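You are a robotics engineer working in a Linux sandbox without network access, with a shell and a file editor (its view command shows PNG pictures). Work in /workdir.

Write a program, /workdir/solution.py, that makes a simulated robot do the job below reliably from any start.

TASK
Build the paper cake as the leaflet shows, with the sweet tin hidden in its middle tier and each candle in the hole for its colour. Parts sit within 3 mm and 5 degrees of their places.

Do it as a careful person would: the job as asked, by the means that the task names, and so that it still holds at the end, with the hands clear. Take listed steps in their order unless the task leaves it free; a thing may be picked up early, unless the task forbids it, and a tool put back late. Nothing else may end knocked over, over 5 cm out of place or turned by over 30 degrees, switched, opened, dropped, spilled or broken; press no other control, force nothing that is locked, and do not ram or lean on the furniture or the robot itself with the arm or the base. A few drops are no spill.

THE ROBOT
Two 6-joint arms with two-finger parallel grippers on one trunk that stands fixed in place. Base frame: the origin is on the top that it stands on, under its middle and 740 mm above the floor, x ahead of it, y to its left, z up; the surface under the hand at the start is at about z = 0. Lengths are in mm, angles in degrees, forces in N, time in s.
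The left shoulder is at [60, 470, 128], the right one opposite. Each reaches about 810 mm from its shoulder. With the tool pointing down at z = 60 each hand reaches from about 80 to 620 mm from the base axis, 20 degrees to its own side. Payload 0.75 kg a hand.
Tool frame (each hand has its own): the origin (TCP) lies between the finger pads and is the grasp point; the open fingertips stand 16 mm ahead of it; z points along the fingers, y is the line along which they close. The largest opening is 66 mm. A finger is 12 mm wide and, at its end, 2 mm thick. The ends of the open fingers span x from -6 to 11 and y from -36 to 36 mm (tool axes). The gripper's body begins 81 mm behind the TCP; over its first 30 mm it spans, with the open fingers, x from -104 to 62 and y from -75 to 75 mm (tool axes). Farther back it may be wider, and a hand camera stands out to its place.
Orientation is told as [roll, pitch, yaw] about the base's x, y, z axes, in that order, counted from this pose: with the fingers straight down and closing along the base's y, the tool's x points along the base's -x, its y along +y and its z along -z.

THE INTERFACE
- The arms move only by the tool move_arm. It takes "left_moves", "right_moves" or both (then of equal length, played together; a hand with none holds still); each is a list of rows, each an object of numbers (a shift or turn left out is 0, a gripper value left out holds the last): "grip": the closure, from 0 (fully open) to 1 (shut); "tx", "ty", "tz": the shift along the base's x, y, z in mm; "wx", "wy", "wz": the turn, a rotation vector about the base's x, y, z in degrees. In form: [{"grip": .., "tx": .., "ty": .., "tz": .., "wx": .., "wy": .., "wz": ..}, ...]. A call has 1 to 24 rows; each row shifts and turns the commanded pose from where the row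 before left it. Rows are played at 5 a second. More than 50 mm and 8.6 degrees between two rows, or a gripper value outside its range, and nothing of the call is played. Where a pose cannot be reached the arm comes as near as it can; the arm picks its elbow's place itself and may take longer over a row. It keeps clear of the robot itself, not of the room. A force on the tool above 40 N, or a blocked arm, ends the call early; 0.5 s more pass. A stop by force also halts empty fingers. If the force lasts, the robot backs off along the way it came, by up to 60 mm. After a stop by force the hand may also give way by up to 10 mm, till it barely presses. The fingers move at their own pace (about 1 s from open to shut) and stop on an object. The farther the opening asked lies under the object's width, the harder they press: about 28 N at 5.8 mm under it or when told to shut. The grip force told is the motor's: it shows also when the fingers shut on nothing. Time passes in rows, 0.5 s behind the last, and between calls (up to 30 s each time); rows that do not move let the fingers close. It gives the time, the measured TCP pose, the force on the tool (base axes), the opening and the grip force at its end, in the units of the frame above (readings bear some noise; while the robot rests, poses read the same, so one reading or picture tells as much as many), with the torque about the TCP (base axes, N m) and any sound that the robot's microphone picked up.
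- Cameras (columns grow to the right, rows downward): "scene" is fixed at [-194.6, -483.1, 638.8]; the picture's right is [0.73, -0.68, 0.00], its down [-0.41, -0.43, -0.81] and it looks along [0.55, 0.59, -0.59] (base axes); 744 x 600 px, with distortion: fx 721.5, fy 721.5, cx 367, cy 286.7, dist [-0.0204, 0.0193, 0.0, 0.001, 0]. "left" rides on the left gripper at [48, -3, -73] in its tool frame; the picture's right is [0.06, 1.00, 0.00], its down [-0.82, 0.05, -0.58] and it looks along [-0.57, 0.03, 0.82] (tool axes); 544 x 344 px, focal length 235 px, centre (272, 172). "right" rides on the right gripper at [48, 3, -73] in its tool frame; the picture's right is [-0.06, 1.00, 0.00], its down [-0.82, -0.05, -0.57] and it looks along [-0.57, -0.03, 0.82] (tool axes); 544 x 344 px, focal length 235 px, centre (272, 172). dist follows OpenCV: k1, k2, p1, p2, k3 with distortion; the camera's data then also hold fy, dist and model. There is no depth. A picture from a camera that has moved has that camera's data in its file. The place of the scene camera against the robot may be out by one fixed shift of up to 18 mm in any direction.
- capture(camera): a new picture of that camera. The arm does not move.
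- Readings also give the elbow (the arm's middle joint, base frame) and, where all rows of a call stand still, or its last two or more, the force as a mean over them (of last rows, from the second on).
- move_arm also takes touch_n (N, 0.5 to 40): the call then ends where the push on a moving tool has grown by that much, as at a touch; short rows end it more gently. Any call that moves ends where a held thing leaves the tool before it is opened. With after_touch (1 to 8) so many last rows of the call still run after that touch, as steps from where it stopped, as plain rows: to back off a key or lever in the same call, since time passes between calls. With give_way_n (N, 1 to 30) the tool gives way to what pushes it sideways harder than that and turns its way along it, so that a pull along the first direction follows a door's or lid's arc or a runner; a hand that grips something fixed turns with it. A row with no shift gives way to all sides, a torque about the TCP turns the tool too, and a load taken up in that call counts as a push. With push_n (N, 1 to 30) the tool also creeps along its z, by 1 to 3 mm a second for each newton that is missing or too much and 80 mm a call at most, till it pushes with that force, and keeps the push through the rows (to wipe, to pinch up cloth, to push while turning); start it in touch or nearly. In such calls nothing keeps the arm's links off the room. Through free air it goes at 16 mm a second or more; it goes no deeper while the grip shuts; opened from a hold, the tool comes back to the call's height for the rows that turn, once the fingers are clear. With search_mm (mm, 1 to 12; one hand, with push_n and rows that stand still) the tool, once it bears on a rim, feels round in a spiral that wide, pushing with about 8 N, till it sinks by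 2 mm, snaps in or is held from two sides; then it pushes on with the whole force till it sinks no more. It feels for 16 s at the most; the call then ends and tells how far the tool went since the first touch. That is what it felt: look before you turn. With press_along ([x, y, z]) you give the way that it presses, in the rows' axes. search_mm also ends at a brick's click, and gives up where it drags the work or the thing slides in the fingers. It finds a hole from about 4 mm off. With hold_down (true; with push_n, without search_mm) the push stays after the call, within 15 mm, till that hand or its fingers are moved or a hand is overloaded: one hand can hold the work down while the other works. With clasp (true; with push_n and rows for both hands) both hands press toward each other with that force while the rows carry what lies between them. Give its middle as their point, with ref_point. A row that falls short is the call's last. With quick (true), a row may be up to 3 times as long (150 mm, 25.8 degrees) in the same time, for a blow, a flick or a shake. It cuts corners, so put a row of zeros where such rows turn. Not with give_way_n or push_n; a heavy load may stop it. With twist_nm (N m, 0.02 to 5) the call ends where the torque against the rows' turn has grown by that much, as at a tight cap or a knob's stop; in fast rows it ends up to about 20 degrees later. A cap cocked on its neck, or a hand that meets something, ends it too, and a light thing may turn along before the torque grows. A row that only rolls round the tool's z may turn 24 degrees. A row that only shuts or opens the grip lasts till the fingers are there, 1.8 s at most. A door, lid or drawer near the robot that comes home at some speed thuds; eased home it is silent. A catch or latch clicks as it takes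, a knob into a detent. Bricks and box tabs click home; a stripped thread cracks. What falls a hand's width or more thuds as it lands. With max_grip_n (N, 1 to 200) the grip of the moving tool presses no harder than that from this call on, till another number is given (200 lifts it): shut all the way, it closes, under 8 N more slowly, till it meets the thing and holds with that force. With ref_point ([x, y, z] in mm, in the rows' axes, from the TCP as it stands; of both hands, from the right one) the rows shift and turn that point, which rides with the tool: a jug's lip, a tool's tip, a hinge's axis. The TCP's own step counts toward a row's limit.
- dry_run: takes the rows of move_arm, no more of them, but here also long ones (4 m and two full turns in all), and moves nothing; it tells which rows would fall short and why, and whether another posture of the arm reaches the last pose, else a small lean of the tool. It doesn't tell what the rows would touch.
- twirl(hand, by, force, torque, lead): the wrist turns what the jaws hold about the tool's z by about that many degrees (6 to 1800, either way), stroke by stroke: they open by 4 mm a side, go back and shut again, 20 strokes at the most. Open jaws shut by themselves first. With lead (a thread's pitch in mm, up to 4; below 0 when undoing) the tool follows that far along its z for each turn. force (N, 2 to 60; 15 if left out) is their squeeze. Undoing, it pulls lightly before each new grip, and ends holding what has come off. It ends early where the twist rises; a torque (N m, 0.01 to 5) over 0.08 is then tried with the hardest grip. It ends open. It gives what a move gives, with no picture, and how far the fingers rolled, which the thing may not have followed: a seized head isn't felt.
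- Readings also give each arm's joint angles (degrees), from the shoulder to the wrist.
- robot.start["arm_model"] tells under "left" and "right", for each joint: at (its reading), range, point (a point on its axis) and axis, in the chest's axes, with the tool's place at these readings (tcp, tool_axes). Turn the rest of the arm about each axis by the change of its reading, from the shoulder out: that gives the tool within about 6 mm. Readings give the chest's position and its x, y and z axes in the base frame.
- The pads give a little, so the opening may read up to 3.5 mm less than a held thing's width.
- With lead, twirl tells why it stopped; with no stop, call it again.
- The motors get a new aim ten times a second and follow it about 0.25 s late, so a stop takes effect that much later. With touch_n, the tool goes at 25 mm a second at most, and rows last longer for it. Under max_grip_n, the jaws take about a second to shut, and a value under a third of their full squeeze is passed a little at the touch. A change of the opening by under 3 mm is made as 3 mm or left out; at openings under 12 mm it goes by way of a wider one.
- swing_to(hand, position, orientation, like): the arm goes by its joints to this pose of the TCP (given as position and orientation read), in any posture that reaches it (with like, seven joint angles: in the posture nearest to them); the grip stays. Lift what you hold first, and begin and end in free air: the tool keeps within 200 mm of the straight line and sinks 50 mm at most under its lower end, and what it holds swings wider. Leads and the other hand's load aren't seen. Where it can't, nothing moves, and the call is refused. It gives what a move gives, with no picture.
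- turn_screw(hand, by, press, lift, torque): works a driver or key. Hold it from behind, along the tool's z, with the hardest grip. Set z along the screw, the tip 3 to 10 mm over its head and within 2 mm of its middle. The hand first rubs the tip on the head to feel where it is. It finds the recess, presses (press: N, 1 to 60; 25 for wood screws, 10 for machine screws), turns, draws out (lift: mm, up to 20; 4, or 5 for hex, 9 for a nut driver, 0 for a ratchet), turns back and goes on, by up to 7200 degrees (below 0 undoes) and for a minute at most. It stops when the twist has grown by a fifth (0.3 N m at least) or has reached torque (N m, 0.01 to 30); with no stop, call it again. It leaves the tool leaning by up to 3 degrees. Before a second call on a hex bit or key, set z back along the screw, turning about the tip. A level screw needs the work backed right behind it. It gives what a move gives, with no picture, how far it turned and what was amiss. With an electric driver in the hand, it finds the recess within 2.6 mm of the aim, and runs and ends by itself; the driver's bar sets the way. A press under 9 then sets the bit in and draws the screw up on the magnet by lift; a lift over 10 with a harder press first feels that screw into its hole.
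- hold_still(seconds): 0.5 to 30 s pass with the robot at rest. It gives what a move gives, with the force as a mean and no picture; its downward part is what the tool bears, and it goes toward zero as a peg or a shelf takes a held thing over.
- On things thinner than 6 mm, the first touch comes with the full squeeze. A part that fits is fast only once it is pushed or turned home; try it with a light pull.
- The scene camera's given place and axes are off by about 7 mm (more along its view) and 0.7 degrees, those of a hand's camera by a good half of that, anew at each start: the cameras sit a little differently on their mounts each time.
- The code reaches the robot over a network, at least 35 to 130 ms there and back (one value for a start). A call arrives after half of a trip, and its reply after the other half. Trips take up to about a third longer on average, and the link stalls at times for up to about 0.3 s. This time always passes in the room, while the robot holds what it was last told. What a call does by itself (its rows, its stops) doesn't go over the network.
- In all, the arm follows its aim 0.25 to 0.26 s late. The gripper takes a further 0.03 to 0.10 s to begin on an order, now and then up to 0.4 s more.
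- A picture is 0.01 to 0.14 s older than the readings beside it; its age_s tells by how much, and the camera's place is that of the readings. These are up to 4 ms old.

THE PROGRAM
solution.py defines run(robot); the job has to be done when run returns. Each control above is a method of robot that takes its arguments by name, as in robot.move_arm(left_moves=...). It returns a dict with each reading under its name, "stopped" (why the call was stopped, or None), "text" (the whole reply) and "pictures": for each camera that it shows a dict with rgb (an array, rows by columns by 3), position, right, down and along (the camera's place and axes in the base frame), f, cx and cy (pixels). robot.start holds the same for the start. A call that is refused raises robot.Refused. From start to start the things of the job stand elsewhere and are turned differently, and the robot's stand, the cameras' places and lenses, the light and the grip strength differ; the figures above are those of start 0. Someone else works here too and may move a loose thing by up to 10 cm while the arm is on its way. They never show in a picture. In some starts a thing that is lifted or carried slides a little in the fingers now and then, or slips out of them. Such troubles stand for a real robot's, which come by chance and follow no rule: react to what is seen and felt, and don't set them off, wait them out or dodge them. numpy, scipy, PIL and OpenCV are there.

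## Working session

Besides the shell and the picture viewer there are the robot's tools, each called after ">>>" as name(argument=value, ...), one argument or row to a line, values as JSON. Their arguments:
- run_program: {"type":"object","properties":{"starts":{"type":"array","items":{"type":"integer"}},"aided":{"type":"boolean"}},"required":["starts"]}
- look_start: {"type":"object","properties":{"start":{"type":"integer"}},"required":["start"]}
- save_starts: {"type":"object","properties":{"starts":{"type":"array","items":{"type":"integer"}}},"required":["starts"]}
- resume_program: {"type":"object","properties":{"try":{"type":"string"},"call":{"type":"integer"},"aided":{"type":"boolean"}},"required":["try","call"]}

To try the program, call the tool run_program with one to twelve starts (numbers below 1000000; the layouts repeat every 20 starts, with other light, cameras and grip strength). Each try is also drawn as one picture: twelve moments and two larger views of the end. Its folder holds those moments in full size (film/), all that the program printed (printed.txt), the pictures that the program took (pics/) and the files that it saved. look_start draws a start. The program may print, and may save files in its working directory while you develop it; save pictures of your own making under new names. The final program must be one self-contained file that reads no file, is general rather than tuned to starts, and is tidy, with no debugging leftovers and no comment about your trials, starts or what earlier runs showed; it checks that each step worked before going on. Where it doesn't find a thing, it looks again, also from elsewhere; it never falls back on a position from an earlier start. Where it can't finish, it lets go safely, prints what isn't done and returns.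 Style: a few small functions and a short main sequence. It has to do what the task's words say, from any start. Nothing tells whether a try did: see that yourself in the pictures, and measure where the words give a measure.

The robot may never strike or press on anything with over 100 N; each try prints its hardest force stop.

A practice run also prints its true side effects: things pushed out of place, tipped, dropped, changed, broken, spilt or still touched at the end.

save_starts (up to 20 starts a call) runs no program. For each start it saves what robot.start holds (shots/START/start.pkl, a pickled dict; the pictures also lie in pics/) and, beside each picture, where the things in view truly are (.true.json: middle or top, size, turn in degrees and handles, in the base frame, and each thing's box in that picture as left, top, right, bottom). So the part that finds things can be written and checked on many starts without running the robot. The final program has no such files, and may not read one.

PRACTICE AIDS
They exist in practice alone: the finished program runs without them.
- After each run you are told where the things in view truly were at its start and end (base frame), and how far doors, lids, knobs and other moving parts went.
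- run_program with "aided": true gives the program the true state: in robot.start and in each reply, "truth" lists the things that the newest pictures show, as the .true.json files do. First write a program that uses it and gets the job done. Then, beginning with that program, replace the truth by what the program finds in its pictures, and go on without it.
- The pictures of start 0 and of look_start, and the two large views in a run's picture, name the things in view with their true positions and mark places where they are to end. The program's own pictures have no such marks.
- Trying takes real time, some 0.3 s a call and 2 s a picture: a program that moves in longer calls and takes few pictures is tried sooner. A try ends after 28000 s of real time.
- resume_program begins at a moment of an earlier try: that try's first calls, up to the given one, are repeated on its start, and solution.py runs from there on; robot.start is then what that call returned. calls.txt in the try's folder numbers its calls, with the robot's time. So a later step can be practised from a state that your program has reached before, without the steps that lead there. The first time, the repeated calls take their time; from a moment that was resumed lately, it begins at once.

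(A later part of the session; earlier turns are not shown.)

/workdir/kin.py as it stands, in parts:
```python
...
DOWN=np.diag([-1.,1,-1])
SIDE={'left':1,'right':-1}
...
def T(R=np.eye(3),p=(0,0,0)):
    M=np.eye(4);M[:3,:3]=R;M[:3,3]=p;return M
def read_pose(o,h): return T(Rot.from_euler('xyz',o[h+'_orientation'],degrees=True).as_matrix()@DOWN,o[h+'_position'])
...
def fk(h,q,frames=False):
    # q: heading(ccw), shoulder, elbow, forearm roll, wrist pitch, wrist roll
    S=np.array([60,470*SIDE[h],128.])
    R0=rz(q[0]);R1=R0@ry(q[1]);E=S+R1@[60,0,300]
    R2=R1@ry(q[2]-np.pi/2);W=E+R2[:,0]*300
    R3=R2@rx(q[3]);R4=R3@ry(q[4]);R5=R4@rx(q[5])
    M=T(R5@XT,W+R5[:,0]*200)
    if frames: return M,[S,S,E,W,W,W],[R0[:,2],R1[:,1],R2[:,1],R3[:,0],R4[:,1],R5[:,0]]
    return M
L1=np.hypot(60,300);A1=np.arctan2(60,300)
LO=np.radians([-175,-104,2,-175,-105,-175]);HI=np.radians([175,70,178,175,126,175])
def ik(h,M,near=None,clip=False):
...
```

```bash
cd /workdir; cat > cal1.py <<'E'
from dev import *
import cv2
from scipy import ndimage as ndi
np.set_printoptions(precision=2,suppress=True,linewidth=150)
def cam(p): 
    R=np.array([p['right'],p['down'],p['along']]).T;U,_,V=np.linalg.svd(R);return T(U@V,p['position'])
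def rings(rgb):
    f=cv2.GaussianBlur(rgb.astype(np.float32),(0,0),.6)
    mx=f.max(2);mn=f.min(2);sat=(mx-mn)/(mx+10)
    m=(sat>.24)&(mx>50)
    lab,n=ndi.label(m);out=[]
    for i,sl in enumerate(ndi.find_objects(lab)):
        b=lab[sl]==i+1
        if not 40<b.sum()<4000: continue
        if sl[0].start==0 or sl[1].start==0 or sl[0].stop==m.shape[0] or sl[1].stop==m.shape[1]: continue
        fl=ndi.binary_fill_holes(b);hole=fl&~b
        if not .1<hole.sum()/fl.sum()<.45: continue
        y,x=np.nonzero(fl);yh,xh=np.nonzero(hole)
        if np.hypot(y.mean()-yh.mean(),x.mean()-xh.mean())>.06*np.sqrt(fl.sum()): continue
        col=np.median(f[sl][ndi.binary_erosion(b)] if ndi.binary_erosion(b).any() else f[sl][b],0)
        hsv=cv2.cvtColor(col[None,None]/255,cv2.COLOR_RGB2HSV)[0,0]
        out.append((x.mean()+sl[1].start,y.mean()+sl[0].start,fl.sum(),hsv,col))
    return out
if __name__=='__main__':
    for s in (0,4):
        L=[e for e in pickle.load(open(f'runs/004_start{s}/log.pkl','rb')) if e['kind']=='pic']
        for e in L[1:60:15]:
            print(s,e['h'])
            for r in sorted(rings(e['pic']['rgb']),key=lambda r:r[3][0]): print('  %.1f %.1f %d'%r[:3],r[3],r[4].round())
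E
python3 cal1.py
```

```text
0 left
  290.1 89.8 365 [1.35 0.64 0.66] [168.  63.  61.]
  287.6 167.6 115 [124.4    0.41   0.53] [ 80. 134.  84.]
  225.5 164.2 142 [264.86   0.5    0.53] [ 96.  68. 135.]
  206.6 139.7 211 [331.14   0.37   0.84] [214. 135. 173.]
0 left
  272.4 98.6 525 [0.12 0.64 0.69] [176.  64.  64.]
  321.9 106.7 525 [25.78  0.71  0.82] [209. 125.  62.]
  340.0 175.3 222 [127.47   0.51   0.42] [ 52. 107.  59.]
  311.1 197.2 191 [224.51   0.56   0.63] [ 70.  93. 160.]
  240.9 188.1 189 [329.85   0.36   0.85] [216. 138. 177.]
0 left
  278.6 109.7 407 [1.03 0.64 0.73] [185.  69.  67.]
  292.8 187.0 121 [125.29   0.44   0.45] [ 64. 115.  69.]
0 right
  500.1 113.9 107 [30.96  0.37  0.74] [189. 154. 118.]
  309.0 119.8 200 [124.2    0.49   0.59] [ 77. 150.  82.]
  285.4 147.7 232 [220.07   0.61   0.72] [ 71. 109. 184.]
  251.8 153.3 305 [271.25   0.56   0.56] [104.  63. 142.]
  219.1 127.1 475 [334.78   0.39   0.87] [223. 135. 172.]
4 left
  315.9 64.1 440 [1.79 0.67 0.68] [174.  60.  57.]
  306.5 163.0 191 [122.94   0.45   0.49] [ 68. 124.  71.]
  272.2 172.1 200 [222.     0.55   0.57] [ 65.  89. 145.]
  239.7 159.2 236 [271.58   0.49   0.52] [102.  67. 133.]
  222.5 124.8 351 [337.29   0.4    0.74] [190. 114. 143.]
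4 left
  351.1 98.5 866 [1.13 0.67 0.62] [158.  54.  52.]
  311.2 203.3 243 [124.61   0.44   0.62] [ 88. 158.  94.]
  268.7 197.4 230 [221.15   0.54   0.74] [ 86. 118. 188.]
  234.7 172.9 248 [272.15   0.5    0.63] [124.  80. 162.]
  220.5 134.1 384 [336.9    0.38   0.86] [219. 135. 167.]
4 left
  240.2 169.2 239 [123.11   0.45   0.54] [ 75. 137.  78.]
  214.0 139.4 283 [221.24   0.57   0.75] [ 82. 116. 190.]
  211.5 97.8 348 [272.26   0.5    0.63] [124.  81. 162.]
  238.7 62.5 454 [336.88   0.38   0.9 ] [231. 144. 177.]
4 right
  203.8 72.1 595 [24.73  0.74  0.73] [187. 106.  48.]
  356.4 28.3 775 [274.34   0.52   0.73] [144.  89. 185.]
```

```bash
cd /workdir; cat > cal2.py <<'E'
from cal1 import *
from scipy.optimize import least_squares
HUE=np.array([1,26,52,125,222,272,335.])
def proj(p,C,X):
    Y=(X-C[:3,3])@C[:3,:3];return Y[:,:2]/Y[:,2:]*p['f']+[p['cx'],p['cy']]
def upd(C,x): return T(Rot.from_rotvec(x[:3]/200).as_matrix()@C[:3,:3],C[:3,3]+x[3:6])
pics=[]
for s in (0,4,8):
    for e in pickle.load(open(f'runs/004_start{s}/log.pkl','rb')):
        if e['kind']!='pic' or e['h']=='scene': continue
        t=[t for t in e['truth'] if t['name']=='paper cake base']
        if not t: continue
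        O=T(rz(np.radians(t[0]['yaw'])),t[0]['centre'][:2]+[0]);C=np.linalg.inv(O)@cam(e['pic'])
        a=np.radians(200-np.arange(7)*39.);X=np.c_[66*np.cos(a),66*np.sin(a),np.full(7,62.)]
        uv=proj(e['pic'],C,X);ob={}
        for r in rings(e['pic']['rgb']):
            d=np.abs((HUE-r[3][0]+180)%360-180);k=d.argmin()
            if d[k]<10 and r[3][1]>.3 and r[2]>150 and np.hypot(*(uv[k]-r[:2]))<60: ob[k]=r[:2]
        pics.append(dict(s=s,e=e,O=O,C=C,ob=ob))
good=[p for p in pics if len(p['ob'])>=5];print(len(pics),len(good))
def geo(g): a=np.radians(g[0]-np.arange(7)*g[1]);return np.c_[66*np.cos(a),66*np.sin(a),np.full(7,62.)]
for g1 in(36,37,38,38.5,39,40):
    X=geo([90+3*g1,g1]);E=[]
    for p in good:
        k=list(p['ob']);U=np.array([p['ob'][i] for i in k])
        r=least_squares(lambda x:(proj(p['e']['pic'],upd(p['C'],x),X[k])-U).ravel(),np.zeros(6));p['C1']=upd(p['C'],r.x);E.append(np.sqrt((r.fun**2).mean()));p['E']=E[-1]
    print(g1,np.median(E))
pickle.dump(pics,open('/tmp/pics.pkl','wb'))
E
python3 cal2.py
```

```text
196 79
36 2.119684057398017
37 1.5807325733341109
38 1.0358394986024764
38.5 0.7624197547740025
39 0.5012682867428752
40 0.041265420644046445
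```

```bash
cd /workdir; cat >> cal2.py <<'E'
def rect(p,C,z,half=110,k=4):
    g=np.arange(-half*k,half*k)/k;X,Y=np.meshgrid(g,-g)
    uv=proj(p,C,np.c_[X.ravel(),Y.ravel(),np.full(X.size,z)]).astype(np.float32).reshape(*X.shape,2)
    return cv2.remap(p['rgb'],uv[...,0],uv[...,1],cv2.INTER_CUBIC).astype(np.float32)
G=[p for p in good if p['E']<.15 and p['s']==0];print(len(G))
ims=[np.median([rect(p['e']['pic'],p['C1'],z) for p in G],0) for z in (62,10)]
cv2.imwrite('v/a.png',np.hstack(ims)[...,::-1])
for p in G[::3]:
    D=p['C1']@np.linalg.inv(p['C']);print(p['e']['h'],p['C1'][:3,3]-p['C'][:3,3],Rot.from_matrix(D[:3,:3]).as_rotvec(degrees=True))
E
python3 cal2.py | tail -n +8
```

```text
25
left [-5.53  4.87 -1.72] [-1.66  2.68 -0.67]
left [-5.81  9.19 -2.94] [-0.64  2.71 -0.38]
left [-2.44  2.71 -1.72] [-0.89  2.53 -0.85]
left [-2.93  1.8  -1.38] [-1.11  2.34 -1.08]
left [-7.68  6.52 -5.91] [-1.7   2.67  0.03]
right [10.12 10.16  5.86] [-4.14  2.93 -4.66]
right [ 4.76 -0.98 12.85] [-3.74  1.83 -3.58]
right [8.54 9.8  8.2 ] [-4.42  2.66 -4.61]
right [ 1.32  2.61 12.85] [-4.36  2.21 -4.23][ WARN:0@9.232] global loadsave.cpp:1063 imwrite_ Unsupported depth image for selected encoder is fallbacked to CV_8U.
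```

View /workdir/v/a.png

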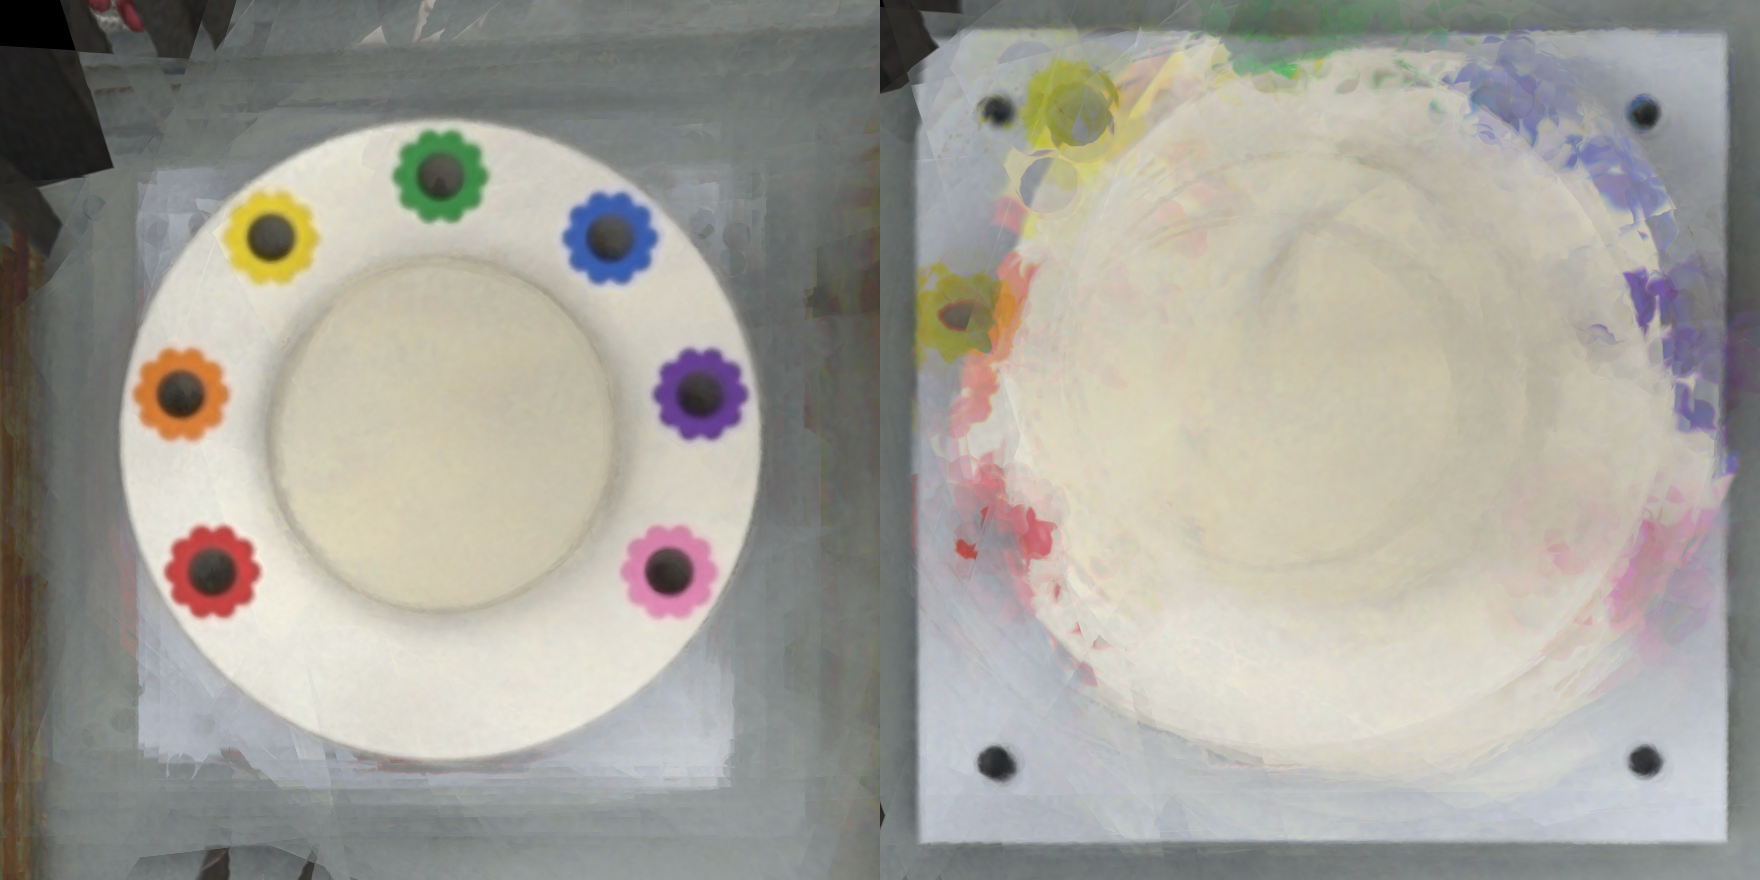

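```bash
cd /workdir; cat > cal3.py <<'E'
from cal1 import *
from scipy.optimize import least_squares
def proj(p,C,X):
    Y=(X-C[:3,3])@C[:3,:3];return Y[:,:2]/np.maximum(Y[:,2:],1)*p['f']+[p['cx'],p['cy']]
def upd(C,x): return T(Rot.from_rotvec(x[:3]/200).as_matrix()@C[:3,:3],C[:3,3]+x[3:6])
COL=np.array([[190,55,55],[220,125,50],[230,205,55],[65,140,70],[65,95,175],[100,60,140],[222,132,175.]])
WHITE=np.array([225,222,210.])
def circ(c,r,n):
    a=np.arange(n)*2*np.pi/n;N=np.c_[np.cos(a),np.sin(a),0*a];return c+r*N,N
def model(g):
    zb,hc,rc,rh,rf,rt,hb=g
    P=[];N=[];W=[]
    def add(pn,w): P.append(pn[0]);N.append(pn[1]);W.append(np.tile(w/np.linalg.norm(w),(len(pn[0]),1)))
    for k in range(7):
        a=np.radians(210-40*k);c=np.array([66*np.cos(a),66*np.sin(a),62])
        add(circ(c,rf,10),WHITE-COL[k]);add(circ(c,rh,12),COL[k]-COL[k].min()*.9)
    add(circ(np.array([0,0,62]),rt,60),-np.ones(3))
    for k in range(4):
        R=rz(k*np.pi/2);t=np.linspace(-95,95,16)
        add((np.c_[t,0*t+hb,0*t+zb]@R.T,np.tile(R[:,1],(16,1))),-np.ones(3))
        add(circ(R@[hc,hc,zb],rc,10),np.ones(3))
    return np.vstack(P),np.vstack(N),np.vstack(W)
def hidden(P,c,r,ztop):
    t=np.clip((ztop-P[:,2])/(c[2]-P[:,2]),0,1);d=(c-P)[:,:2]
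    s=np.clip(-(P[:,:2]*d).sum(1)/(d*d).sum(1),0,t)
    return (t>0)&(np.linalg.norm(P[:,:2]+s[:,None]*d,axis=1)<r)
def snap(p,C,P,N,W,reach):
    uv=proj(p,C,P);t=proj(p,C,P+.1*np.cross([0,0,1],N))-uv;n=np.c_[t[:,1],-t[:,0]];n/=np.linalg.norm(n,axis=1)[:,None]+1e-9
    n*=np.sign(((proj(p,C,P+.1*N)-uv)*n).sum(1))[:,None]
    s=np.arange(-reach-1,reach+1.01,.5);Q=(uv[:,None]+s[None,:,None]*n[:,None]).astype(np.float32)
    pr=(cv2.remap(p['img'],Q[...,0],Q[...,1],cv2.INTER_CUBIC,borderMode=cv2.BORDER_REPLICATE)*W[:,None]).sum(2)
    g=pr[:,2:]-pr[:,:-2];s=s[1:-1];k=(g*np.exp(-.5*(s/reach)**2))[:,1:-1].argmax(1)+1;i=np.arange(len(P))
    a,b,c=g[i,k-1],g[i,k],g[i,k+1];off=s[k]+.25*np.clip((c-a)/np.maximum(2*b-a-c,1e-3),-2,2)
    q=uv+off[:,None]*n
    ok=(b>8)&(q>3).all(1)&(q<[541,341]).all(1)
    ok&=~p['dark'][np.clip(q[:,1],0,343).astype(int),np.clip(q[:,0],0,543).astype(int)]
    return q,n,ok
def prep(p):
    p['img']=cv2.GaussianBlur(p['rgb'].astype(np.float32),(0,0),.6)
    d=(p['img'].max(2)<62).astype(np.uint8);d=cv2.morphologyEx(d,cv2.MORPH_OPEN,np.ones((5,5)));d[:110]=0
    lab,n=ndi.label(d);d=np.isin(lab,[l for l in set(lab[-1]) if l]).astype(np.uint8)
    p['dark']=cv2.dilate(d,np.ones((9,9)))>0
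def fit(p,C,g,reaches=(4,3,2)):
    P,N,W=model(g)
    for reach in reaches:
        q,n,ok=snap(p,C,P,N,W,reach);ok&=~hidden(P,C[:3,3],83,62)&~hidden(P,C[:3,3],46,68)
        idx=np.nonzero(ok)[0]
        r=least_squares(lambda x:((proj(p,upd(C,x),P[ok])-q[ok])*n[ok]).sum(1),np.zeros(6),loss='cauchy',f_scale=.3);C=upd(C,r.x)
    return C,idx,q[ok],n[ok],r
if __name__=='__main__':
    pics=pickle.load(open('/tmp/pics.pkl','rb'));g=np.array([12,80,4.2,6.3,11.8,80,100.])
    a=np.radians(210-40*np.arange(7));X=np.c_[66*np.cos(a),66*np.sin(a),np.full(7,62.)]
    out=[]
    for s in(0,4,8):
      for h in SIDE:
        S=[p for p in pics if p['s']==s and p['e']['h']==h]
        D=Rot.from_matrix([p['C1'][:3,:3]@p['C'][:3,:3].T for p in S if p.get('E',9)<.2]).mean().as_matrix()
        for p in S:
            pic=p['e']['pic'];prep(pic)
            if len(p['ob'])<3: continue
            k=list(p['ob']);U=np.array([p['ob'][i] for i in k]);C=T(D@p['C'][:3,:3],p['C'][:3,3])
            r=least_squares(lambda x:np.r_[(proj(pic,upd(C,x),X[k])-U).ravel(),x[:3]*.03],np.zeros(6));C=upd(C,r.x)
            C,idx,q,n,r=fit(pic,C,g)
            if (np.abs(r.fun)<.5).sum()>120: p.update(C2=C,idx=idx,q=q,n=n);out.append(p)
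        print(s,h,len(S),len(out))
    for it in range(4):
        A=np.zeros((7,7));b=np.zeros(7)
        for p in out:
            pic=p['e']['pic'];C,idx,q,n,r=fit(pic,p['C2'],g,(2,));p['C2']=C;p['rms']=np.median(np.abs(r.fun))
            f=lambda x:((proj(pic,upd(C,x),model(g+x[6:])[0][idx])-q)*n).sum(1)
            f0=f(np.zeros(13));J=np.array([(f(e*1e-3)-f0)/1e-3 for e in np.eye(13)]).T;w=1/(1+(f0/.3)**2)
            H=J.T@(J*w[:,None]);v=J.T@(w*f0);K=H[6:,:6]@np.linalg.inv(H[:6,:6]);A+=H[6:,6:]-K@H[:6,6:];b+=v[6:]-K@v[:6];p['H']=H[:6,:6]
        g=g-np.linalg.solve(A,b);print(g,np.median([p['rms'] for p in out]))
    pickle.dump([dict(s=p['s'],h=p['e']['h'],o=p['e']['o'],cmd=p['e']['cmd'],O=p['O'],C=p['C'],C2=p['C2'],H=p['H']) for p in out],open('poses1.pkl','wb'))
E
time python3 cal3.py
```

```text
0 left 33 23
0 right 33 54
4 left 33 81
4 right 32 101
8 left 33 131
8 right 32 161
[ 13.44  79.99   3.94   6.09  11.86  79.91 100.15] 0.2856975655431157
[ 13.7   80.     3.9    6.02  11.89  79.88 100.2 ] 0.17403830822728417
[ 13.77  80.     3.88   5.99  11.9   79.87 100.21] 0.14603964349763138
[ 13.79  80.     3.87   5.98  11.91  79.87 100.21] 0.14130444041838744
real	0m14.028s
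user	0m13.776s
sys	0m0.399s
```

```bash
cd /workdir; cat > cal4.py <<'E'
from dev import *
from scipy.optimize import least_squares
np.set_printoptions(precision=2,suppress=True,linewidth=170)
D=pickle.load(open('poses1.pkl','rb'))
def X6(x): return T(Rot.from_rotvec(np.radians(x[:3])).as_matrix(),x[3:6])
def mount(h):
    Xs=[np.linalg.inv(read_pose(d['o'],h))@d['O']@d['C'] for d in D if d['h']==h]
    return T(Rot.from_matrix([X[:3,:3] for X in Xs]).mean().as_matrix(),np.mean([X[:3,3] for X in Xs],0)),np.std([X[:3,3] for X in Xs],0)
MT={h:mount(h)[0] for h in SIDE}
def torques(h,q):
    M,P,A=fk(h,q,True)
    ms=[(1,.8,(P[1]+P[2])/2),(2,.7,(P[2]+P[3])/2+0),(5,.6,M[:3,3]-110*M[:3,2]-10*M[:3,0])]
    return np.array([sum(np.cross(c-P[j],[0,0,-9.81*m])@A[j] for k,m,c in ms if k>=j)/1000 for j in range(6)])
def fitit(S,h,use,show=False):
    Q=[ik(h,d['O']@d['C']@np.linalg.inv(MT[h]),d['cmd'][h],True) for d in S];TQ=[torques(h,q) for q in Q]
    sig=np.r_[np.full(6,3.),[.7]*3,[5]*3,[.4]*3,[1,1,3],np.full(6,2.),np.full(6,1.),np.full(6,3.),[3,3,3,5,5,5],np.full(12,1.)]
    names=['off','mount','cake','sag','back','lag','base','sin','cos'];m=np.repeat([n in use for n in names],6)
    def pred(x,i):
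        q=Q[i];e=np.degrees(S[i]['cmd'][h]-q)
        dq=x[:6]+x[18:24]*TQ[i]+x[24:30]*np.tanh(TQ[i]/.03)+x[30:36]*e+x[42:48]*np.sin(q)+x[48:54]*np.cos(q)
        B=T(p=[60,470*SIDE[h],0])
        return np.linalg.inv(S[i]['O']@X6(x[12:18]))@B@X6(x[36:42])@np.linalg.inv(B)@fk(h,q+np.radians(dq))@X6(x[6:12])@MT[h]
    def err(x,i):
        C=pred(x,i);C2=S[i]['C2'];return np.r_[Rot.from_matrix(C[:3,:3]@C2[:3,:3].T).as_rotvec()*200,C[:3,3]-C2[:3,3]]
    Ls=[np.linalg.cholesky(np.linalg.inv(np.linalg.inv(d['H'])*.3**2*4+np.eye(6)*.3**2)).T for d in S]
    def full(y): x=np.zeros(54);x[m]=y;return x
    r=least_squares(lambda y:np.r_[np.concatenate([Ls[i]@err(full(y),i) for i in range(len(S))]),y/sig[m]],np.zeros(m.sum()),loss='soft_l1',f_scale=2)
    x=full(r.x);E=np.array([err(x,i) for i in range(len(S))])
    tcp=np.array([((pred(x,i)-S[i]['C2'])@np.linalg.inv(MT[h])@[0,0,0,1])[:3] for i in range(len(S))])
    print(S[0]['s'],h,use,'cost %.0f'%r.cost,'rot',np.degrees(E[:,:3]/200).std(0),'tcp',tcp.std(0))
    if show:
        for k,n in enumerate(names):
            if n in use: print('     ',n,x[6*k:6*k+6])
    return x,E
if __name__=='__main__':
    for h in SIDE: print(MT[h].round(4).tolist(),mount(h)[1])
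    for s in(0,4,8):
        for h in SIDE:
            S=[d for d in D if d['s']==s and d['h']==h]
            fitit(S,h,['off','mount','cake'])
            fitit(S,h,['off','mount','cake','sag'],True)
            fitit(S,h,['off','mount','cake','sag','base'])
            fitit(S,h,['off','mount','cake','sag','back'])
            fitit(S,h,['off','mount','cake','sag','lag'])
E
time python3 cal4.py
```

```text
[[0.0612, -0.8165, -0.5741, 47.8274], [0.9981, 0.0502, 0.0349, -3.0072], [0.0003, -0.5752, 0.818, -73.4526], [0.0, 0.0, 0.0, 1.0]] [0.53 0.6  0.79]
[[-0.0582, -0.8167, -0.574, 47.6834], [0.9983, -0.0475, -0.0336, 2.8336], [0.0002, -0.575, 0.8181, -72.7558], [0.0, 0.0, 0.0, 1.0]] [0.28 0.24 0.16]
0 left ['off', 'mount', 'cake'] cost 458 rot [0.74 0.8  0.05] tcp [1.13 1.04 4.94]
0 left ['off', 'mount', 'cake', 'sag'] cost 446 rot [0.74 0.81 0.04] tcp [1.04 0.94 4.97]
      off [0.1  0.66 0.33 1.28 2.54 0.51]
      mount [ 0.09  0.04  0.03  1.75 -2.77  3.95]
      cake [ 0.64 -0.07  0.5  -0.69 -1.17  2.49]
      sag [-0.   -0.1  -0.36 -0.55  0.02  0.37]
0 left ['off', 'mount', 'cake', 'sag', 'base'] cost 442 rot [0.74 0.81 0.04] tcp [1.04 0.96 4.98]
0 left ['off', 'mount', 'cake', 'sag', 'back'] cost 443 rot [0.73 0.8  0.04] tcp [1.   0.9  4.97]
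0 left ['off', 'mount', 'cake', 'sag', 'lag'] cost 440 rot [0.74 0.8  0.02] tcp [1.06 0.97 4.88]
0 right ['off', 'mount', 'cake'] cost 14 rot [0.04 0.04 0.03] tcp [0.17 0.16 0.2 ]
0 right ['off', 'mount', 'cake', 'sag'] cost 13 rot [0.03 0.05 0.02] tcp [0.18 0.17 0.17]
      off [-1.31 -0.45 -0.07  3.5   0.06  3.28]
      mount [-0.18  0.08  0.16  5.18 -0.12 -5.51]
      cake [ 0.03 -0.02 -0.17 -1.17  0.43 -2.03]
      sag [-0.    0.02  0.14 -0.15 -0.02  0.64]
0 right ['off', 'mount', 'cake', 'sag', 'base'] cost 11 rot [0.04 0.04 0.02] tcp [0.17 0.16 0.17]
0 right ['off', 'mount', 'cake', 'sag', 'back'] cost 12 rot [0.03 0.05 0.02] tcp [0.18 0.17 0.17]
0 right ['off', 'mount', 'cake', 'sag', 'lag'] cost 13 rot [0.03 0.05 0.02] tcp [0.18 0.16 0.17]
4 left ['off', 'mount', 'cake'] cost 14 rot [0.05 0.05 0.03] tcp [0.19 0.14 0.16]
4 left ['off', 'mount', 'cake', 'sag'] cost 14 rot [0.04 0.04 0.03] tcp [0.19 0.13 0.16]
      off [ 2.8  -0.36 -0.11 -5.28  3.44  0.94]
      mount [-0.23 -0.26  0.05 -0.41  5.89 -3.92]
      cake [-0.28  0.41  0.65  0.62 -0.13  0.94]
      sag [ 0.   -0.01 -0.19 -0.43 -0.14  0.2 ]
4 left ['off', 'mount', 'cake', 'sag', 'base'] cost 12 rot [0.03 0.04 0.03] tcp [0.19 0.14 0.16]
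4 left ['off', 'mount', 'cake', 'sag', 'back'] cost 14 rot [0.04 0.04 0.03] tcp [0.19 0.13 0.16]
4 left ['off', 'mount', 'cake', 'sag', 'lag'] cost 13 rot [0.03 0.05 0.03] tcp [0.18 0.12 0.15]
4 right ['off', 'mount', 'cake'] cost 13 rot [0.04 0.05 0.03] tcp [0.16 0.2  0.12]
4 right ['off', 'mount', 'cake', 'sag'] cost 12 rot [0.04 0.05 0.03] tcp [0.16 0.19 0.11]
      off [ 1.34  0.77  0.3  -3.89 -0.2   0.5 ]
      mount [ 0.01 -0.1   0.03 -5.2   0.09  6.41]
      cake [-0.59 -0.57 -0.35  0.52  0.91  1.66]
      sag [-0.   -0.04 -0.23 -0.41  0.22  0.36]
4 right ['off', 'mount', 'cake', 'sag', 'base'] cost 9 rot [0.04 0.04 0.03] tcp [0.15 0.17 0.12]
4 right ['off', 'mount', 'cake', 'sag', 'back'] cost 12 rot [0.03 0.05 0.03] tcp [0.16 0.18 0.11]
4 right ['off', 'mount', 'cake', 'sag', 'lag'] cost 11 rot [0.03 0.04 0.03] tcp [0.16 0.19 0.11]
8 left ['off', 'mount', 'cake'] cost 14 rot [0.05 0.04 0.02] tcp [0.22 0.16 0.22]
8 left ['off', 'mount', 'cake', 'sag'] cost 14 rot [0.05 0.04 0.02] tcp [0.22 0.17 0.22]
      off [-0.55 -0.01  0.32  0.68 -1.47  3.3 ]
      mount [-0.07  0.29  0.16  1.81  2.44 -0.32]
      cake [-0.11  0.12 -0.05  0.5  -0.57 -2.08]
      sag [ 0.    0.   -0.02 -0.02  0.01  0.14]
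8 left ['off', 'mount', 'cake', 'sag', 'base'] cost 13 rot [0.05 0.04 0.02] tcp [0.22 0.16 0.22]
8 left ['off', 'mount', 'cake', 'sag', 'back'] cost 13 rot [0.05 0.04 0.02] tcp [0.22 0.17 0.22]
8 left ['off', 'mount', 'cake', 'sag', 'lag'] cost 13 rot [0.05 0.04 0.02] tcp [0.21 0.17 0.2 ]
8 right ['off', 'mount', 'cake'] cost 9 rot [0.04 0.03 0.03] tcp [0.12 0.13 0.12]
8 right ['off', 'mount', 'cake', 'sag'] cost 8 rot [0.04 0.03 0.03] tcp [0.12 0.14 0.1 ]
      off [-0.29 -0.4   0.47  0.42  0.95  1.43]
      mount [ 0.15 -0.1   0.08  4.6  -3.06  4.04]
      cake [ 0.08 -0.53  0.14  0.09 -0.   -0.06]
      sag [ 0.   -0.01 -0.19  0.06  0.23  1.15]
8 right ['off', 'mount', 'cake', 'sag', 'base'] cost 7 rot [0.04 0.03 0.03] tcp [0.12 0.13 0.1 ]
8 right ['off', 'mount', 'cake', 'sag', 'back'] cost 8 rot [0.04 0.03 0.03] tcp [0.12 0.14 0.1 ]
8 right ['off', 'mount', 'cake', 'sag', 'lag'] cost 8 rot [0.04 0.03 0.03] tcp [0.12 0.13 0.1 ]
real	0m39.551s
user	0m39.682s
sys	0m0.024s
```

```bash
cd /workdir
cat > an2.py <<'E'
from dev import *
from cal4 import torques,X6
from scipy.optimize import least_squares
np.set_printoptions(precision=2,suppress=True,linewidth=150)
for s in (0,4,8):
    L=pickle.load(open(f'runs/004_start{s}/log.pkl','rb'))
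    for h in SIDE:
        E=[e for e in L if e['kind']=='move' and e['h']==h]
        E=[e for e,n in zip(E,[L[min(len(L)-1,[i for i,x in enumerate(L) if x is e][0]+1)] for e in E]) if n['kind']=='pic']
        Q=np.array([ik(h,read_pose(e['o'],h),e['cmd'],True) for e in E]);TQ=np.array([torques(h,q) for q in Q])
        dQ=np.degrees(np.diff(Q,axis=0,prepend=Q[:1]));big=np.abs(dQ)>3
        def res(x):
            C=np.array([ik(h,T(X6(x)[:3,:3]@fk(h,e['cmd'])[:3,:3],fk(h,e['cmd'])[:3,3]+x[3:6]),e['cmd'],True) for e in E])
            return np.where(big,np.degrees(Q-C)+x[6:12]*np.sign(dQ)-x[12:18]*TQ,0)
        r=least_squares(lambda x:np.r_[res(x).ravel(),x*.01],np.zeros(18),loss='cauchy',f_scale=.1)
        print(s,h,'off',r.x[:6],'dead',r.x[6:12],'sag',r.x[12:],'res',np.array([np.median(np.abs(res(r.x)[big[:,j],j])) for j in range(6)]))
        print('    start',L[0]['o']['right_orientation'] if h=='right' else L[0]['o']['left_orientation'])
E
python3 an2.py
```

```text
0 left off [-0.52  0.15  0.01 -0.61  1.69  9.92] dead [ 0.14  0.98  0.94 -0.27  0.66  0.42] sag [-0.    0.2   0.16  2.18  2.86 19.05] res [0.38 0.65 1.03 1.23 1.4  0.55]
    start [1.2, 0.7, -0.4]
0 right off [-1.31  0.65 -0.77 -0.55 -4.44  2.  ] dead [-0.    0.77  0.09 -0.58  0.42 -0.32] sag [ 0.    0.23  0.07 -4.56 -6.46 23.63] res [0.21 0.33 0.58 0.69 1.01 0.43]
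    start [0.7, 0.1, 29.9]
4 left off [ 0.47  2.03  0.29 -2.54  4.54 -2.48] dead [ 0.27  0.24  0.06  0.3  -0.48  0.1 ] sag [-0.    0.08 -0.44  3.38  6.32  2.52] res [0.27 0.14 0.46 1.08 0.44 0.45]
    start [1.0, 0.8, -0.4]
4 right off [-2.1   1.42  0.14 -3.79 -7.98 -9.66] dead [ 0.05  0.84  0.11 -0.47 -0.39  0.1 ] sag [ -0.     0.2   -0.74  -1.5   -4.58 -10.07] res [0.26 0.24 0.6  0.75 0.83 0.18]
    start [1.0, 0.3, 30.0]
8 left off [0.44 0.08 0.31 2.3  5.83 5.07] dead [ 0.24  0.12 -0.09 -1.22  0.5  -0.27] sag [ 0.    0.34 -0.26  1.66 -0.83 -3.3 ] res [0.3  0.14 0.63 2.58 1.05 0.77]
    start [1.2, 0.7, -0.4]
8 right off [-0.76  0.91 -0.04 -0.57 -1.65 -1.27] dead [0.23 0.78 1.6  0.32 0.15 0.02] sag [-0.   -0.    0.13 -2.09 -5.75 -8.42] res [0.24 0.56 1.15 0.57 1.02 0.28]
    start [0.9, 0.4, 29.8]
```

```bash
cd /workdir; sed -i "s/T(X6(x)\[:3,:3\]@fk(h,e\['cmd'\])\[:3,:3\],/T(fk(h,e['cmd'])[:3,:3]@X6(x)[:3,:3],/; /print('    start'/d" an2.py; python3 an2.py
```

```text
0 left off [ 1.34 -0.59 -0.03  0.34  0.32  9.89] dead [0.3  0.64 0.49 0.11 0.05 0.31] sag [-0.    0.15  0.21 -0.37  1.42 -4.99] res [0.1  0.12 0.14 0.13 0.06 0.1 ]
0 right off [-0.73 -0.93 -0.04 -0.54 -0.25  6.09] dead [0.28 0.63 0.49 0.05 0.2  0.3 ] sag [-0.    0.21  0.2   1.61  0.57 -4.84] res [0.07 0.14 0.28 0.1  0.12 0.12]
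4 left off [ 1.07 -0.76  0.07 -0.61  2.04 11.11] dead [0.27 0.62 0.41 0.2  0.03 0.45] sag [0.   0.21 0.13 0.58 1.09 1.59] res [0.07 0.06 0.08 0.1  0.04 0.13]
4 right off [-0.79 -0.84 -0.05 -0.85 -0.79  6.14] dead [ 0.27  0.68  0.09  0.11 -0.1   0.27] sag [ 0.    0.22  0.12  0.65  0.64 -2.78] res [0.04 0.1  0.14 0.08 0.06 0.05]
8 left off [ 1.29 -0.88 -0.   -1.77  2.9  11.96] dead [0.26 0.64 0.36 0.23 0.1  0.33] sag [-0.    0.28  0.08  0.02  0.04 -3.49] res [0.07 0.09 0.06 0.07 0.09 0.1 ]
8 right off [-0.88 -0.67 -0.1  -0.6  -0.51  5.07] dead [0.22 0.67 0.52 0.11 0.05 0.29] sag [-0.    0.22  0.13  1.12  1.31 -3.87] res [0.05 0.11 0.17 0.17 0.14 0.13]
```

```bash
cd /workdir
cat > an3.py <<'E'
from dev import *
from cal1 import cam
from scipy.optimize import least_squares
np.set_printoptions(precision=4,suppress=True,linewidth=150)
Ls={s:pickle.load(open(f'runs/004_start{s}/log.pkl','rb')) for s in (0,4,8)}
for h in SIDE:
    X=np.array([np.linalg.inv(read_pose(e['o'],h))@cam(e['pic']) for L in Ls.values() for e in L if e['kind']=='pic' and e['h']==h])
    print(h,np.median(X,0)[:3].tolist(),Rot.from_matrix(np.median(X,0)[:3,:3]).as_rotvec(),np.median(np.abs(X-np.median(X,0)),0)[:3,3])
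    for s in range(3): print(np.median(X[s*33:s*33+32],0)[:3,3],np.median(X[s*33:s*33+32],0)[:3,0])
data=[]
for s,L in Ls.items():
    for h in SIDE:
        E=[e for i,e in enumerate(L[:-1]) if e['kind']=='move' and e['h']==h and L[i+1]['kind']=='pic' and L[i+1]['h']==h]
        st=pickle.load(open(f'shots/{s}/start.pkl','rb'))
        Rm=read_pose(st,h)[:3,:3]
        data.append((h,E,np.array([ik(h,read_pose(e['o'],h),e['cmd'],True) for e in E]),Rm.T@DOWN))
def lev(h,q):
    M,P,A=fk(h,q,True);c=M[:3,3]-110*M[:3,2]-10*M[:3,0];g=np.array([0,0,-1.])
    f=lambda p,j:np.cross(p-P[j],g)@A[j]/1000
    return np.array([[0,0,0],[f(P[2],1),f(P[3],1),f(c,1)],[0,f(P[3],2),f(c,2)],[0,0,f(c,3)],[0,0,f(c,4)],[0,0,f(c,5)]])
LV=[np.array([lev(h,q) for q in Q]) for h,E,Q,_ in data]
def res(x):
    out=[]
    for k,(h,E,Q,dR) in enumerate(data):
        C=np.array([ik(h,T(fk(h,e['cmd'])[:3,:3]@dR,fk(h,e['cmd'])[:3,3]+x[24+3*k:27+3*k]),e['cmd'],True) for e in E])
        dQ=np.degrees(np.diff(Q,axis=0,prepend=Q[:1]));big=np.abs(dQ)>3
        out.append(np.where(big,np.degrees(Q-C)+x[:6]*np.sign(dQ)-(LV[k]*x[6:24].reshape(6,3)).sum(2),np.nan))
    return np.vstack(out)
r=least_squares(lambda x:np.r_[np.nan_to_num(res(x)).ravel(),x*.005],np.zeros(42),loss='cauchy',f_scale=.15,max_nfev=25)
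print(r.x[:6],r.x[6:24].reshape(6,3),r.x[24:].reshape(6,3),np.nanmedian(np.abs(res(r.x)),0),sep='\n')
E
time python3 an3.py
```

```text
left [[0.06122132169948519, -0.81654434553839, -0.5740497551168864, 47.89122663082813], [0.9981223189973869, 0.050037813693092875, 0.03478479395096669, -3.119417378059211], [0.00025514152140495384, -0.575109039837158, 0.8180767094873171, -73.49930153098276]] [-0.4902 -0.4615  1.4582] [0.4076 0.4375 0.1716]
[ 47.9606  -3.1529 -73.4541] [0.0615 0.9981 0.0006]
[ 47.8896  -3.1616 -73.4754] [0.0602 0.9982 0.0002]
[ 47.9085  -2.9074 -73.6624] [ 0.0618  0.9981 -0.0001]
right [[-0.05821297906433189, -0.8167654290807198, -0.5740194223230397, 47.635574984703325], [0.9983008232468492, -0.04762017914598686, -0.033713057540608694, 2.788607128998919], [0.00012836595627766835, -0.574976145734474, 0.8181698451670097, -72.77452607423797]] [-0.4691 -0.4976  1.5729] [0.2094 0.1383 0.1351]
[ 47.6193   2.7576 -72.7824] [-0.0581  0.9983  0.0004]
[ 47.6684   2.8906 -72.8185] [-0.0596  0.9982  0.    ]
[ 47.4909   2.7506 -72.6807] [-0.0573  0.9984  0.0003]
[0.2825 0.6553 0.336  0.0931 0.056  0.2471]
[[  0.      -0.      -0.    ]
 [  3.0814  -3.9932   5.4684]
 [  0.       3.5923  -1.9731]
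 [ -0.       0.       9.1629]
 [  0.       0.       1.9352]
 [ -0.       0.     -18.9532]]
[[-0.2529  2.1363 11.8832]
 [-0.7336 -1.1516  7.8056]
 [-0.1356  2.4779 11.8514]
 [-0.5249 -1.2055  6.6571]
 [-0.6556  2.2358 12.0093]
 [-0.1688 -1.4751  6.7024]]
[0.0907 0.1047 0.1822 0.1572 0.1647 0.2377]
real	0m18.557s
user	0m20.772s
sys	0m0.176s
```

```bash
cd /workdir; cat > an4.py <<'E'
from dev import *
from cal1 import cam
np.set_printoptions(precision=2,suppress=True,linewidth=150)
for s in (0,4,8):
  L=pickle.load(open(f'runs/004_start{s}/log.pkl','rb'))
  for h in SIDE:
    E=[e for e in L if e['kind']=='pic' and e['h']==h]
    A=np.vstack([np.c_[read_pose(e['o'],h)[:3,:3],np.eye(3)] for e in E]);b=np.concatenate([np.array(e['pic']['position'])-e['o'][h+'_position'] for e in E])
    x=np.linalg.lstsq(A[:,:3],b,rcond=None)[0];r=(b-A[:,:3]@x).reshape(-1,3)
    print(s,h,x,r.std(0))
    if s==4 and h=='left':
        for e,rr in list(zip(E,r))[:14]: print(rr,rr@read_pose(e['o'],h)[:3,:3],np.degrees(e['cmd'][h]).round(), Rot.from_matrix((np.linalg.inv(read_pose(e['o'],h))@cam(e['pic']))[:3,:3]).as_rotvec(degrees=True))
    print('    joints-ik',np.array([np.array(e['o'][h+'_joint angles'])[[0,1,3,4,5,6]]*[-SIDE[h],1,1,-SIDE[h],1,-SIDE[h]]-np.degrees(ik(h,read_pose(e['o'],h),e['cmd'][h],True)) for e in E]).std(0))
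E
python3 an4.py
```

```text
0 left [ 47.95  -3.11 -73.37] [0.31 0.23 1.18]
    joints-ik [0.04 0.17 0.33 0.06 0.18 0.05]
0 right [ 47.7    2.81 -72.78] [0.16 0.19 0.18]
    joints-ik [0.04 0.05 0.1  0.06 0.08 0.07]
4 left [ 47.85  -3.01 -73.43] [0.24 0.22 0.15]
[-0.43  0.03 -0.01] [ 0.41 -0.11 -0.08] [-67.   3.  90.   8.  73. -50.] [-28.2  -26.39  83.59]
[-0.57  0.09  0.05] [-0.28 -0.45 -0.24] [-66.   5.  88.  18.  75.  61.] [-28.03 -26.49  83.57]
[-0.48  0.27  0.04] [-0.09 -0.51 -0.19] [-66.   5.  89.  16.  77.  62.] [-28.   -26.48  83.64]
[-0.63  0.3  -0.32] [-0.22 -0.69  0.28] [-55.  15.  72.   0.  86.  78.] [-28.07 -26.45  83.58]
[-0.54  0.64 -0.04] [ 0.81 -0.19 -0.07] [-61.  12.  89.   3.  71.   1.] [-28.02 -26.42  83.64]
[-0.25  0.45 -0.43] [ 0.56 -0.05  0.36] [-60.  11.  90.   4.  71.   3.] [-28.07 -26.46  83.58]
[-0.51  0.08  0.04] [ 0.04 -0.51 -0.07] [-60.  15.  76.   4.  85.  34.] [-28.04 -26.48  83.58]
[-0.56  0.29  0.22] [ 0.04  0.59 -0.32] [ -66.   21.   60.    4.   91. -125.] [-28.11 -26.49  83.62]
[-0.98  0.51 -0.24] [0.01 1.13 0.1 ] [ -64.   22.   60.    2.   91. -126.] [-28.1  -26.5   83.59]
[-0.61  0.58 -0.27] [0.36 0.79 0.16] [-68.  20.  63.   3.  89. -89.] [-28.16 -26.48  83.58]
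[-0.52  0.38 -0.27] [-0.53  0.44  0.08] [ -55.    5.   86.   -7.   69. -155.] [-28.12 -26.51  83.58]
[-0.94  0.26 -0.1 ] [-0.44  0.86 -0.14] [ -54.    4.   85.   -7.   67. -155.] [-28.09 -26.45  83.66]
[-0.57  0.13  0.1 ] [ 0.19 -0.56 -0.09] [-51.   8.  91.  -5.  77.  33.] [-28.05 -26.4   83.6 ]
[-0.71  0.15 -0.36] [ 0.14 -0.7   0.38] [-58.  18.  82.  -4.  75.  37.] [-28.06 -26.44  83.63]
    joints-ik [0.04 0.05 0.05 0.05 0.06 0.06]
4 right [ 47.68   2.89 -72.81] [0.16 0.15 0.15]
    joints-ik [0.04 0.05 0.1  0.07 0.08 0.05]
8 left [ 47.75  -2.85 -73.63] [0.21 0.18 0.15]
    joints-ik [0.04 0.05 0.08 0.07 0.07 0.07]
8 right [ 47.61   2.8  -72.72] [0.16 0.2  0.14]
    joints-ik [0.03 0.05 0.07 0.07 0.07 0.07]
```

```bash
cd /workdir; cat > an4.py <<'E'
from dev import *
from cal1 import cam
np.set_printoptions(precision=2,suppress=True,linewidth=150)
for s in (0,4,8):
  L=pickle.load(open(f'runs/004_start{s}/log.pkl','rb'))
  for h in SIDE:
    E=[e for e in L if e['kind']=='pic' and e['h']==h]
    F=[fk(h,np.radians(np.array(e['o'][h+'_joint angles'])[[0,1,3,4,5,6]]*[-SIDE[h],1,1,-SIDE[h],1,-SIDE[h]])) for e in E]
    A=np.vstack([np.c_[f[:3,:3],np.eye(3)] for f in F]);b=np.concatenate([np.array(e['pic']['position'])-f[:3,3] for e,f in zip(E,F)])
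    ok=np.repeat(np.abs(b.reshape(-1,3)-np.array([f[:3,:3]@[47.7,-2.8*SIDE[h],-72.8] for f in F])).max(1)<3,3)
    x=np.linalg.lstsq(A[ok],b[ok],rcond=None)[0]
    b2=np.concatenate([np.array(e['o'][h+'_position'])-f[:3,3] for e,f in zip(E,F)]);x2=np.linalg.lstsq(A,b2,rcond=None)[0]
    print(s,h,'cam',x,'tcp',x2,(b2-A@x2).reshape(-1,3).std(0),np.mean([Rot.from_matrix(f[:3,:3].T@read_pose(e['o'],h)[:3,:3]).as_rotvec(degrees=True) for e,f in zip(E,F)],0))
E
python3 an4.py
```

```text
0 left cam [ 47.82  -2.83 -73.61  -1.03   0.56   0.19] tcp [ 0.02  0.07 -0.32 -0.29  0.23  0.15] [0.26 0.21 0.31] [-0.01 -0.03 -0.05]
0 right cam [ 47.88   2.89 -73.67   0.02   0.11  -0.39] tcp [ 0.07  0.01 -0.42 -0.18 -0.29 -0.03] [0.32 0.25 0.37] [-0.   -0.03  0.04]
4 left cam [ 47.68  -2.92 -73.43  -0.93   0.66   0.21] tcp [-0.08 -0.04 -0.37 -0.23  0.31 -0.03] [0.24 0.22 0.29] [-0.   -0.04 -0.05]
4 right cam [ 47.64   2.9  -73.2   -0.04  -0.15   0.02] tcp [-0.15 -0.02 -0.1  -0.21 -0.44  0.28] [0.28 0.19 0.39] [ 0.01 -0.05  0.05]
8 left cam [ 47.65  -2.9  -73.57  -0.87   1.02   0.22] tcp [-0.11 -0.07 -0.61 -0.29  0.25 -0.2 ] [0.19 0.24 0.3 ] [ 0.   -0.04 -0.04]
8 right cam [ 47.75   2.93 -73.54   0.2   -0.09  -0.25] tcp [-0.03  0.07 -0.46 -0.17 -0.33  0.06] [0.22 0.21 0.37] [-0.   -0.05  0.05]
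```

```bash
cd /workdir; sed -i 's/R1@\[60,0,300\]/R1@[59.55,0,300]/; s/L1=np.hypot(60,300);A1=np.arctan2(60,300)/L1=np.hypot(59.55,300);A1=np.arctan2(59.55,300)/' kin.py; cat > cal5.py <<'E'
from cal4 import *
import sys
MT={'left':T(Rot.from_rotvec([-0.4902,-0.4615,1.4582]).as_matrix(),[47.7,-2.9,-73.3]),'right':T(Rot.from_rotvec([-0.4691,-0.4976,1.5729]).as_matrix(),[47.7,2.9,-73.3])}
for s in (0,4,8):
  S=[d for d in D if d['s']==s]
  Ls=[np.linalg.cholesky(np.linalg.inv(np.linalg.inv(d['H'])*.3**2*4+np.eye(6)*.3**2)).T for d in S]
  for mode in('cam','tcp'):
   for extra in(0,1):
    Q=[ik(d['h'],d['O']@d['C']@np.linalg.inv(MT[d['h']]) if mode=='cam' else read_pose(d['o'],d['h']),d['cmd'][d['h']],True) for d in S]
    TQ=[torques(d['h'],q) for d,q in zip(S,Q)]
    sig=np.r_[np.tile(np.r_[np.full(6,3.),[.3]*3,[4]*3],2),2,3,3,5,np.full(6,.3 if extra else 1e-3)]
    def err(x,i):
        d=S[i];y=x[:12] if d['h']=='left' else x[12:24]
        C=np.linalg.inv(d['O']@X6([0,0,*x[24:28]]))@fk(d['h'],Q[i]+np.radians(y[:6]+x[28:34]*TQ[i]))@X6(y[6:])@MT[d['h']]
        return np.r_[Rot.from_matrix(C[:3,:3]@d['C2'][:3,:3].T).as_rotvec()*200,C[:3,3]-d['C2'][:3,3]]
    r=least_squares(lambda x:np.r_[np.concatenate([Ls[i]@err(x,i) for i in range(len(S))]),x/sig],np.zeros(34),loss='cauchy',f_scale=1.5,max_nfev=15)
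    E=np.array([err(r.x,i) for i in range(len(S))])
    print(s,mode,'cost %.1f'%r.cost,np.median(np.abs(E),0),'cake',r.x[24:28],'mountL',r.x[9:12],'R',r.x[21:24],r.x[28:] if extra else '')
E
time python3 cal5.py
```

```text
0 cam cost 121.1 [0.16 0.14 0.11 0.19 0.29 0.3 ] cake [ 0.33 -3.48 -3.9  -2.55] mountL [ 2.08 -2.5   6.39] R [ 5.08 -0.22 -4.71] 
0 cam cost 252.1 [0.6  0.5  0.16 0.66 0.73 0.53] cake [ 0.12 -1.01 -0.19 -0.89] mountL [ 1.06 -1.68  0.73] R [ 4.22 -0.11 -1.32] [-0.    0.   -0.01  0.62  0.04  0.02]
0 tcp cost 303.8 [0.91 0.65 0.22 1.04 0.89 0.54] cake [ 0.11 -0.7  -0.08 -0.58] mountL [ 1.13 -1.39  0.63] R [ 3.59  0.11 -0.72] 
0 tcp cost 124.4 [0.18 0.21 0.14 0.18 0.21 0.22] cake [ 0.31 -2.56 -5.   -1.06] mountL [ 2.   -2.59  6.14] R [ 5.36 -0.31 -6.  ] [-0.    0.02 -0.17  0.01 -0.13  0.06]
4 cam cost 186.1 [0.29 0.43 0.21 0.69 0.72 0.32] cake [ 1.38  1.56  1.42 -0.24] mountL [-0.8   5.43 -0.82] R [-5.02 -1.32  1.08] 
4 cam cost 139.1 [0.17 0.34 0.17 0.39 0.36 0.28] cake [0.9  1.22 0.38 0.06] mountL [-0.61  5.82 -1.03] R [-5.   -1.47  0.89] [-0.   -0.   -0.19 -0.15  0.23  0.09]
4 tcp cost 155.1 [0.31 0.4  0.18 0.62 0.51 0.36] cake [ 0.63  1.66  1.49 -0.49] mountL [-0.61  5.96 -0.65] R [-5.39 -0.84  1.4 ] 
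4 tcp cost 297.2 [0.79 1.85 0.5  1.73 0.72 0.44] cake [0.87 0.73 0.61 0.16] mountL [-0.64  4.26 -0.33] R [-3.8  -1.02  0.69] [-0.   -0.03 -0.18 -0.37  0.    0.03]
8 cam cost 66.2 [0.17 0.21 0.11 0.25 0.21 0.31] cake [-0.36 -0.24 -1.19 -1.01] mountL [ 1.83  2.54 -0.98] R [ 4.7  -3.03  2.74] 
8 cam cost 68.2 [0.16 0.21 0.11 0.21 0.23 0.31] cake [-0.38 -0.32 -1.19 -0.92] mountL [ 1.85  2.54 -1.12] R [ 4.64 -3.02  2.5 ] [-0.   -0.    0.03 -0.1  -0.25  0.07]
8 tcp cost 72.7 [0.17 0.21 0.07 0.25 0.27 0.34] cake [-0.49  0.64 -1.89 -1.78] mountL [ 1.85  2.76 -0.27] R [ 4.31 -2.94  3.81] 
8 tcp cost 151.5 [0.34 0.29 0.15 0.56 0.44 0.33] cake [-0.5   0.18 -1.54 -0.43] mountL [ 1.92  2.75 -0.98] R [ 5.84 -3.88  2.01] [-0.    0.    0.01 -0.24 -0.28  0.06]
real	0m27.747s
user	0m42.772s
sys	0m0.057s
```

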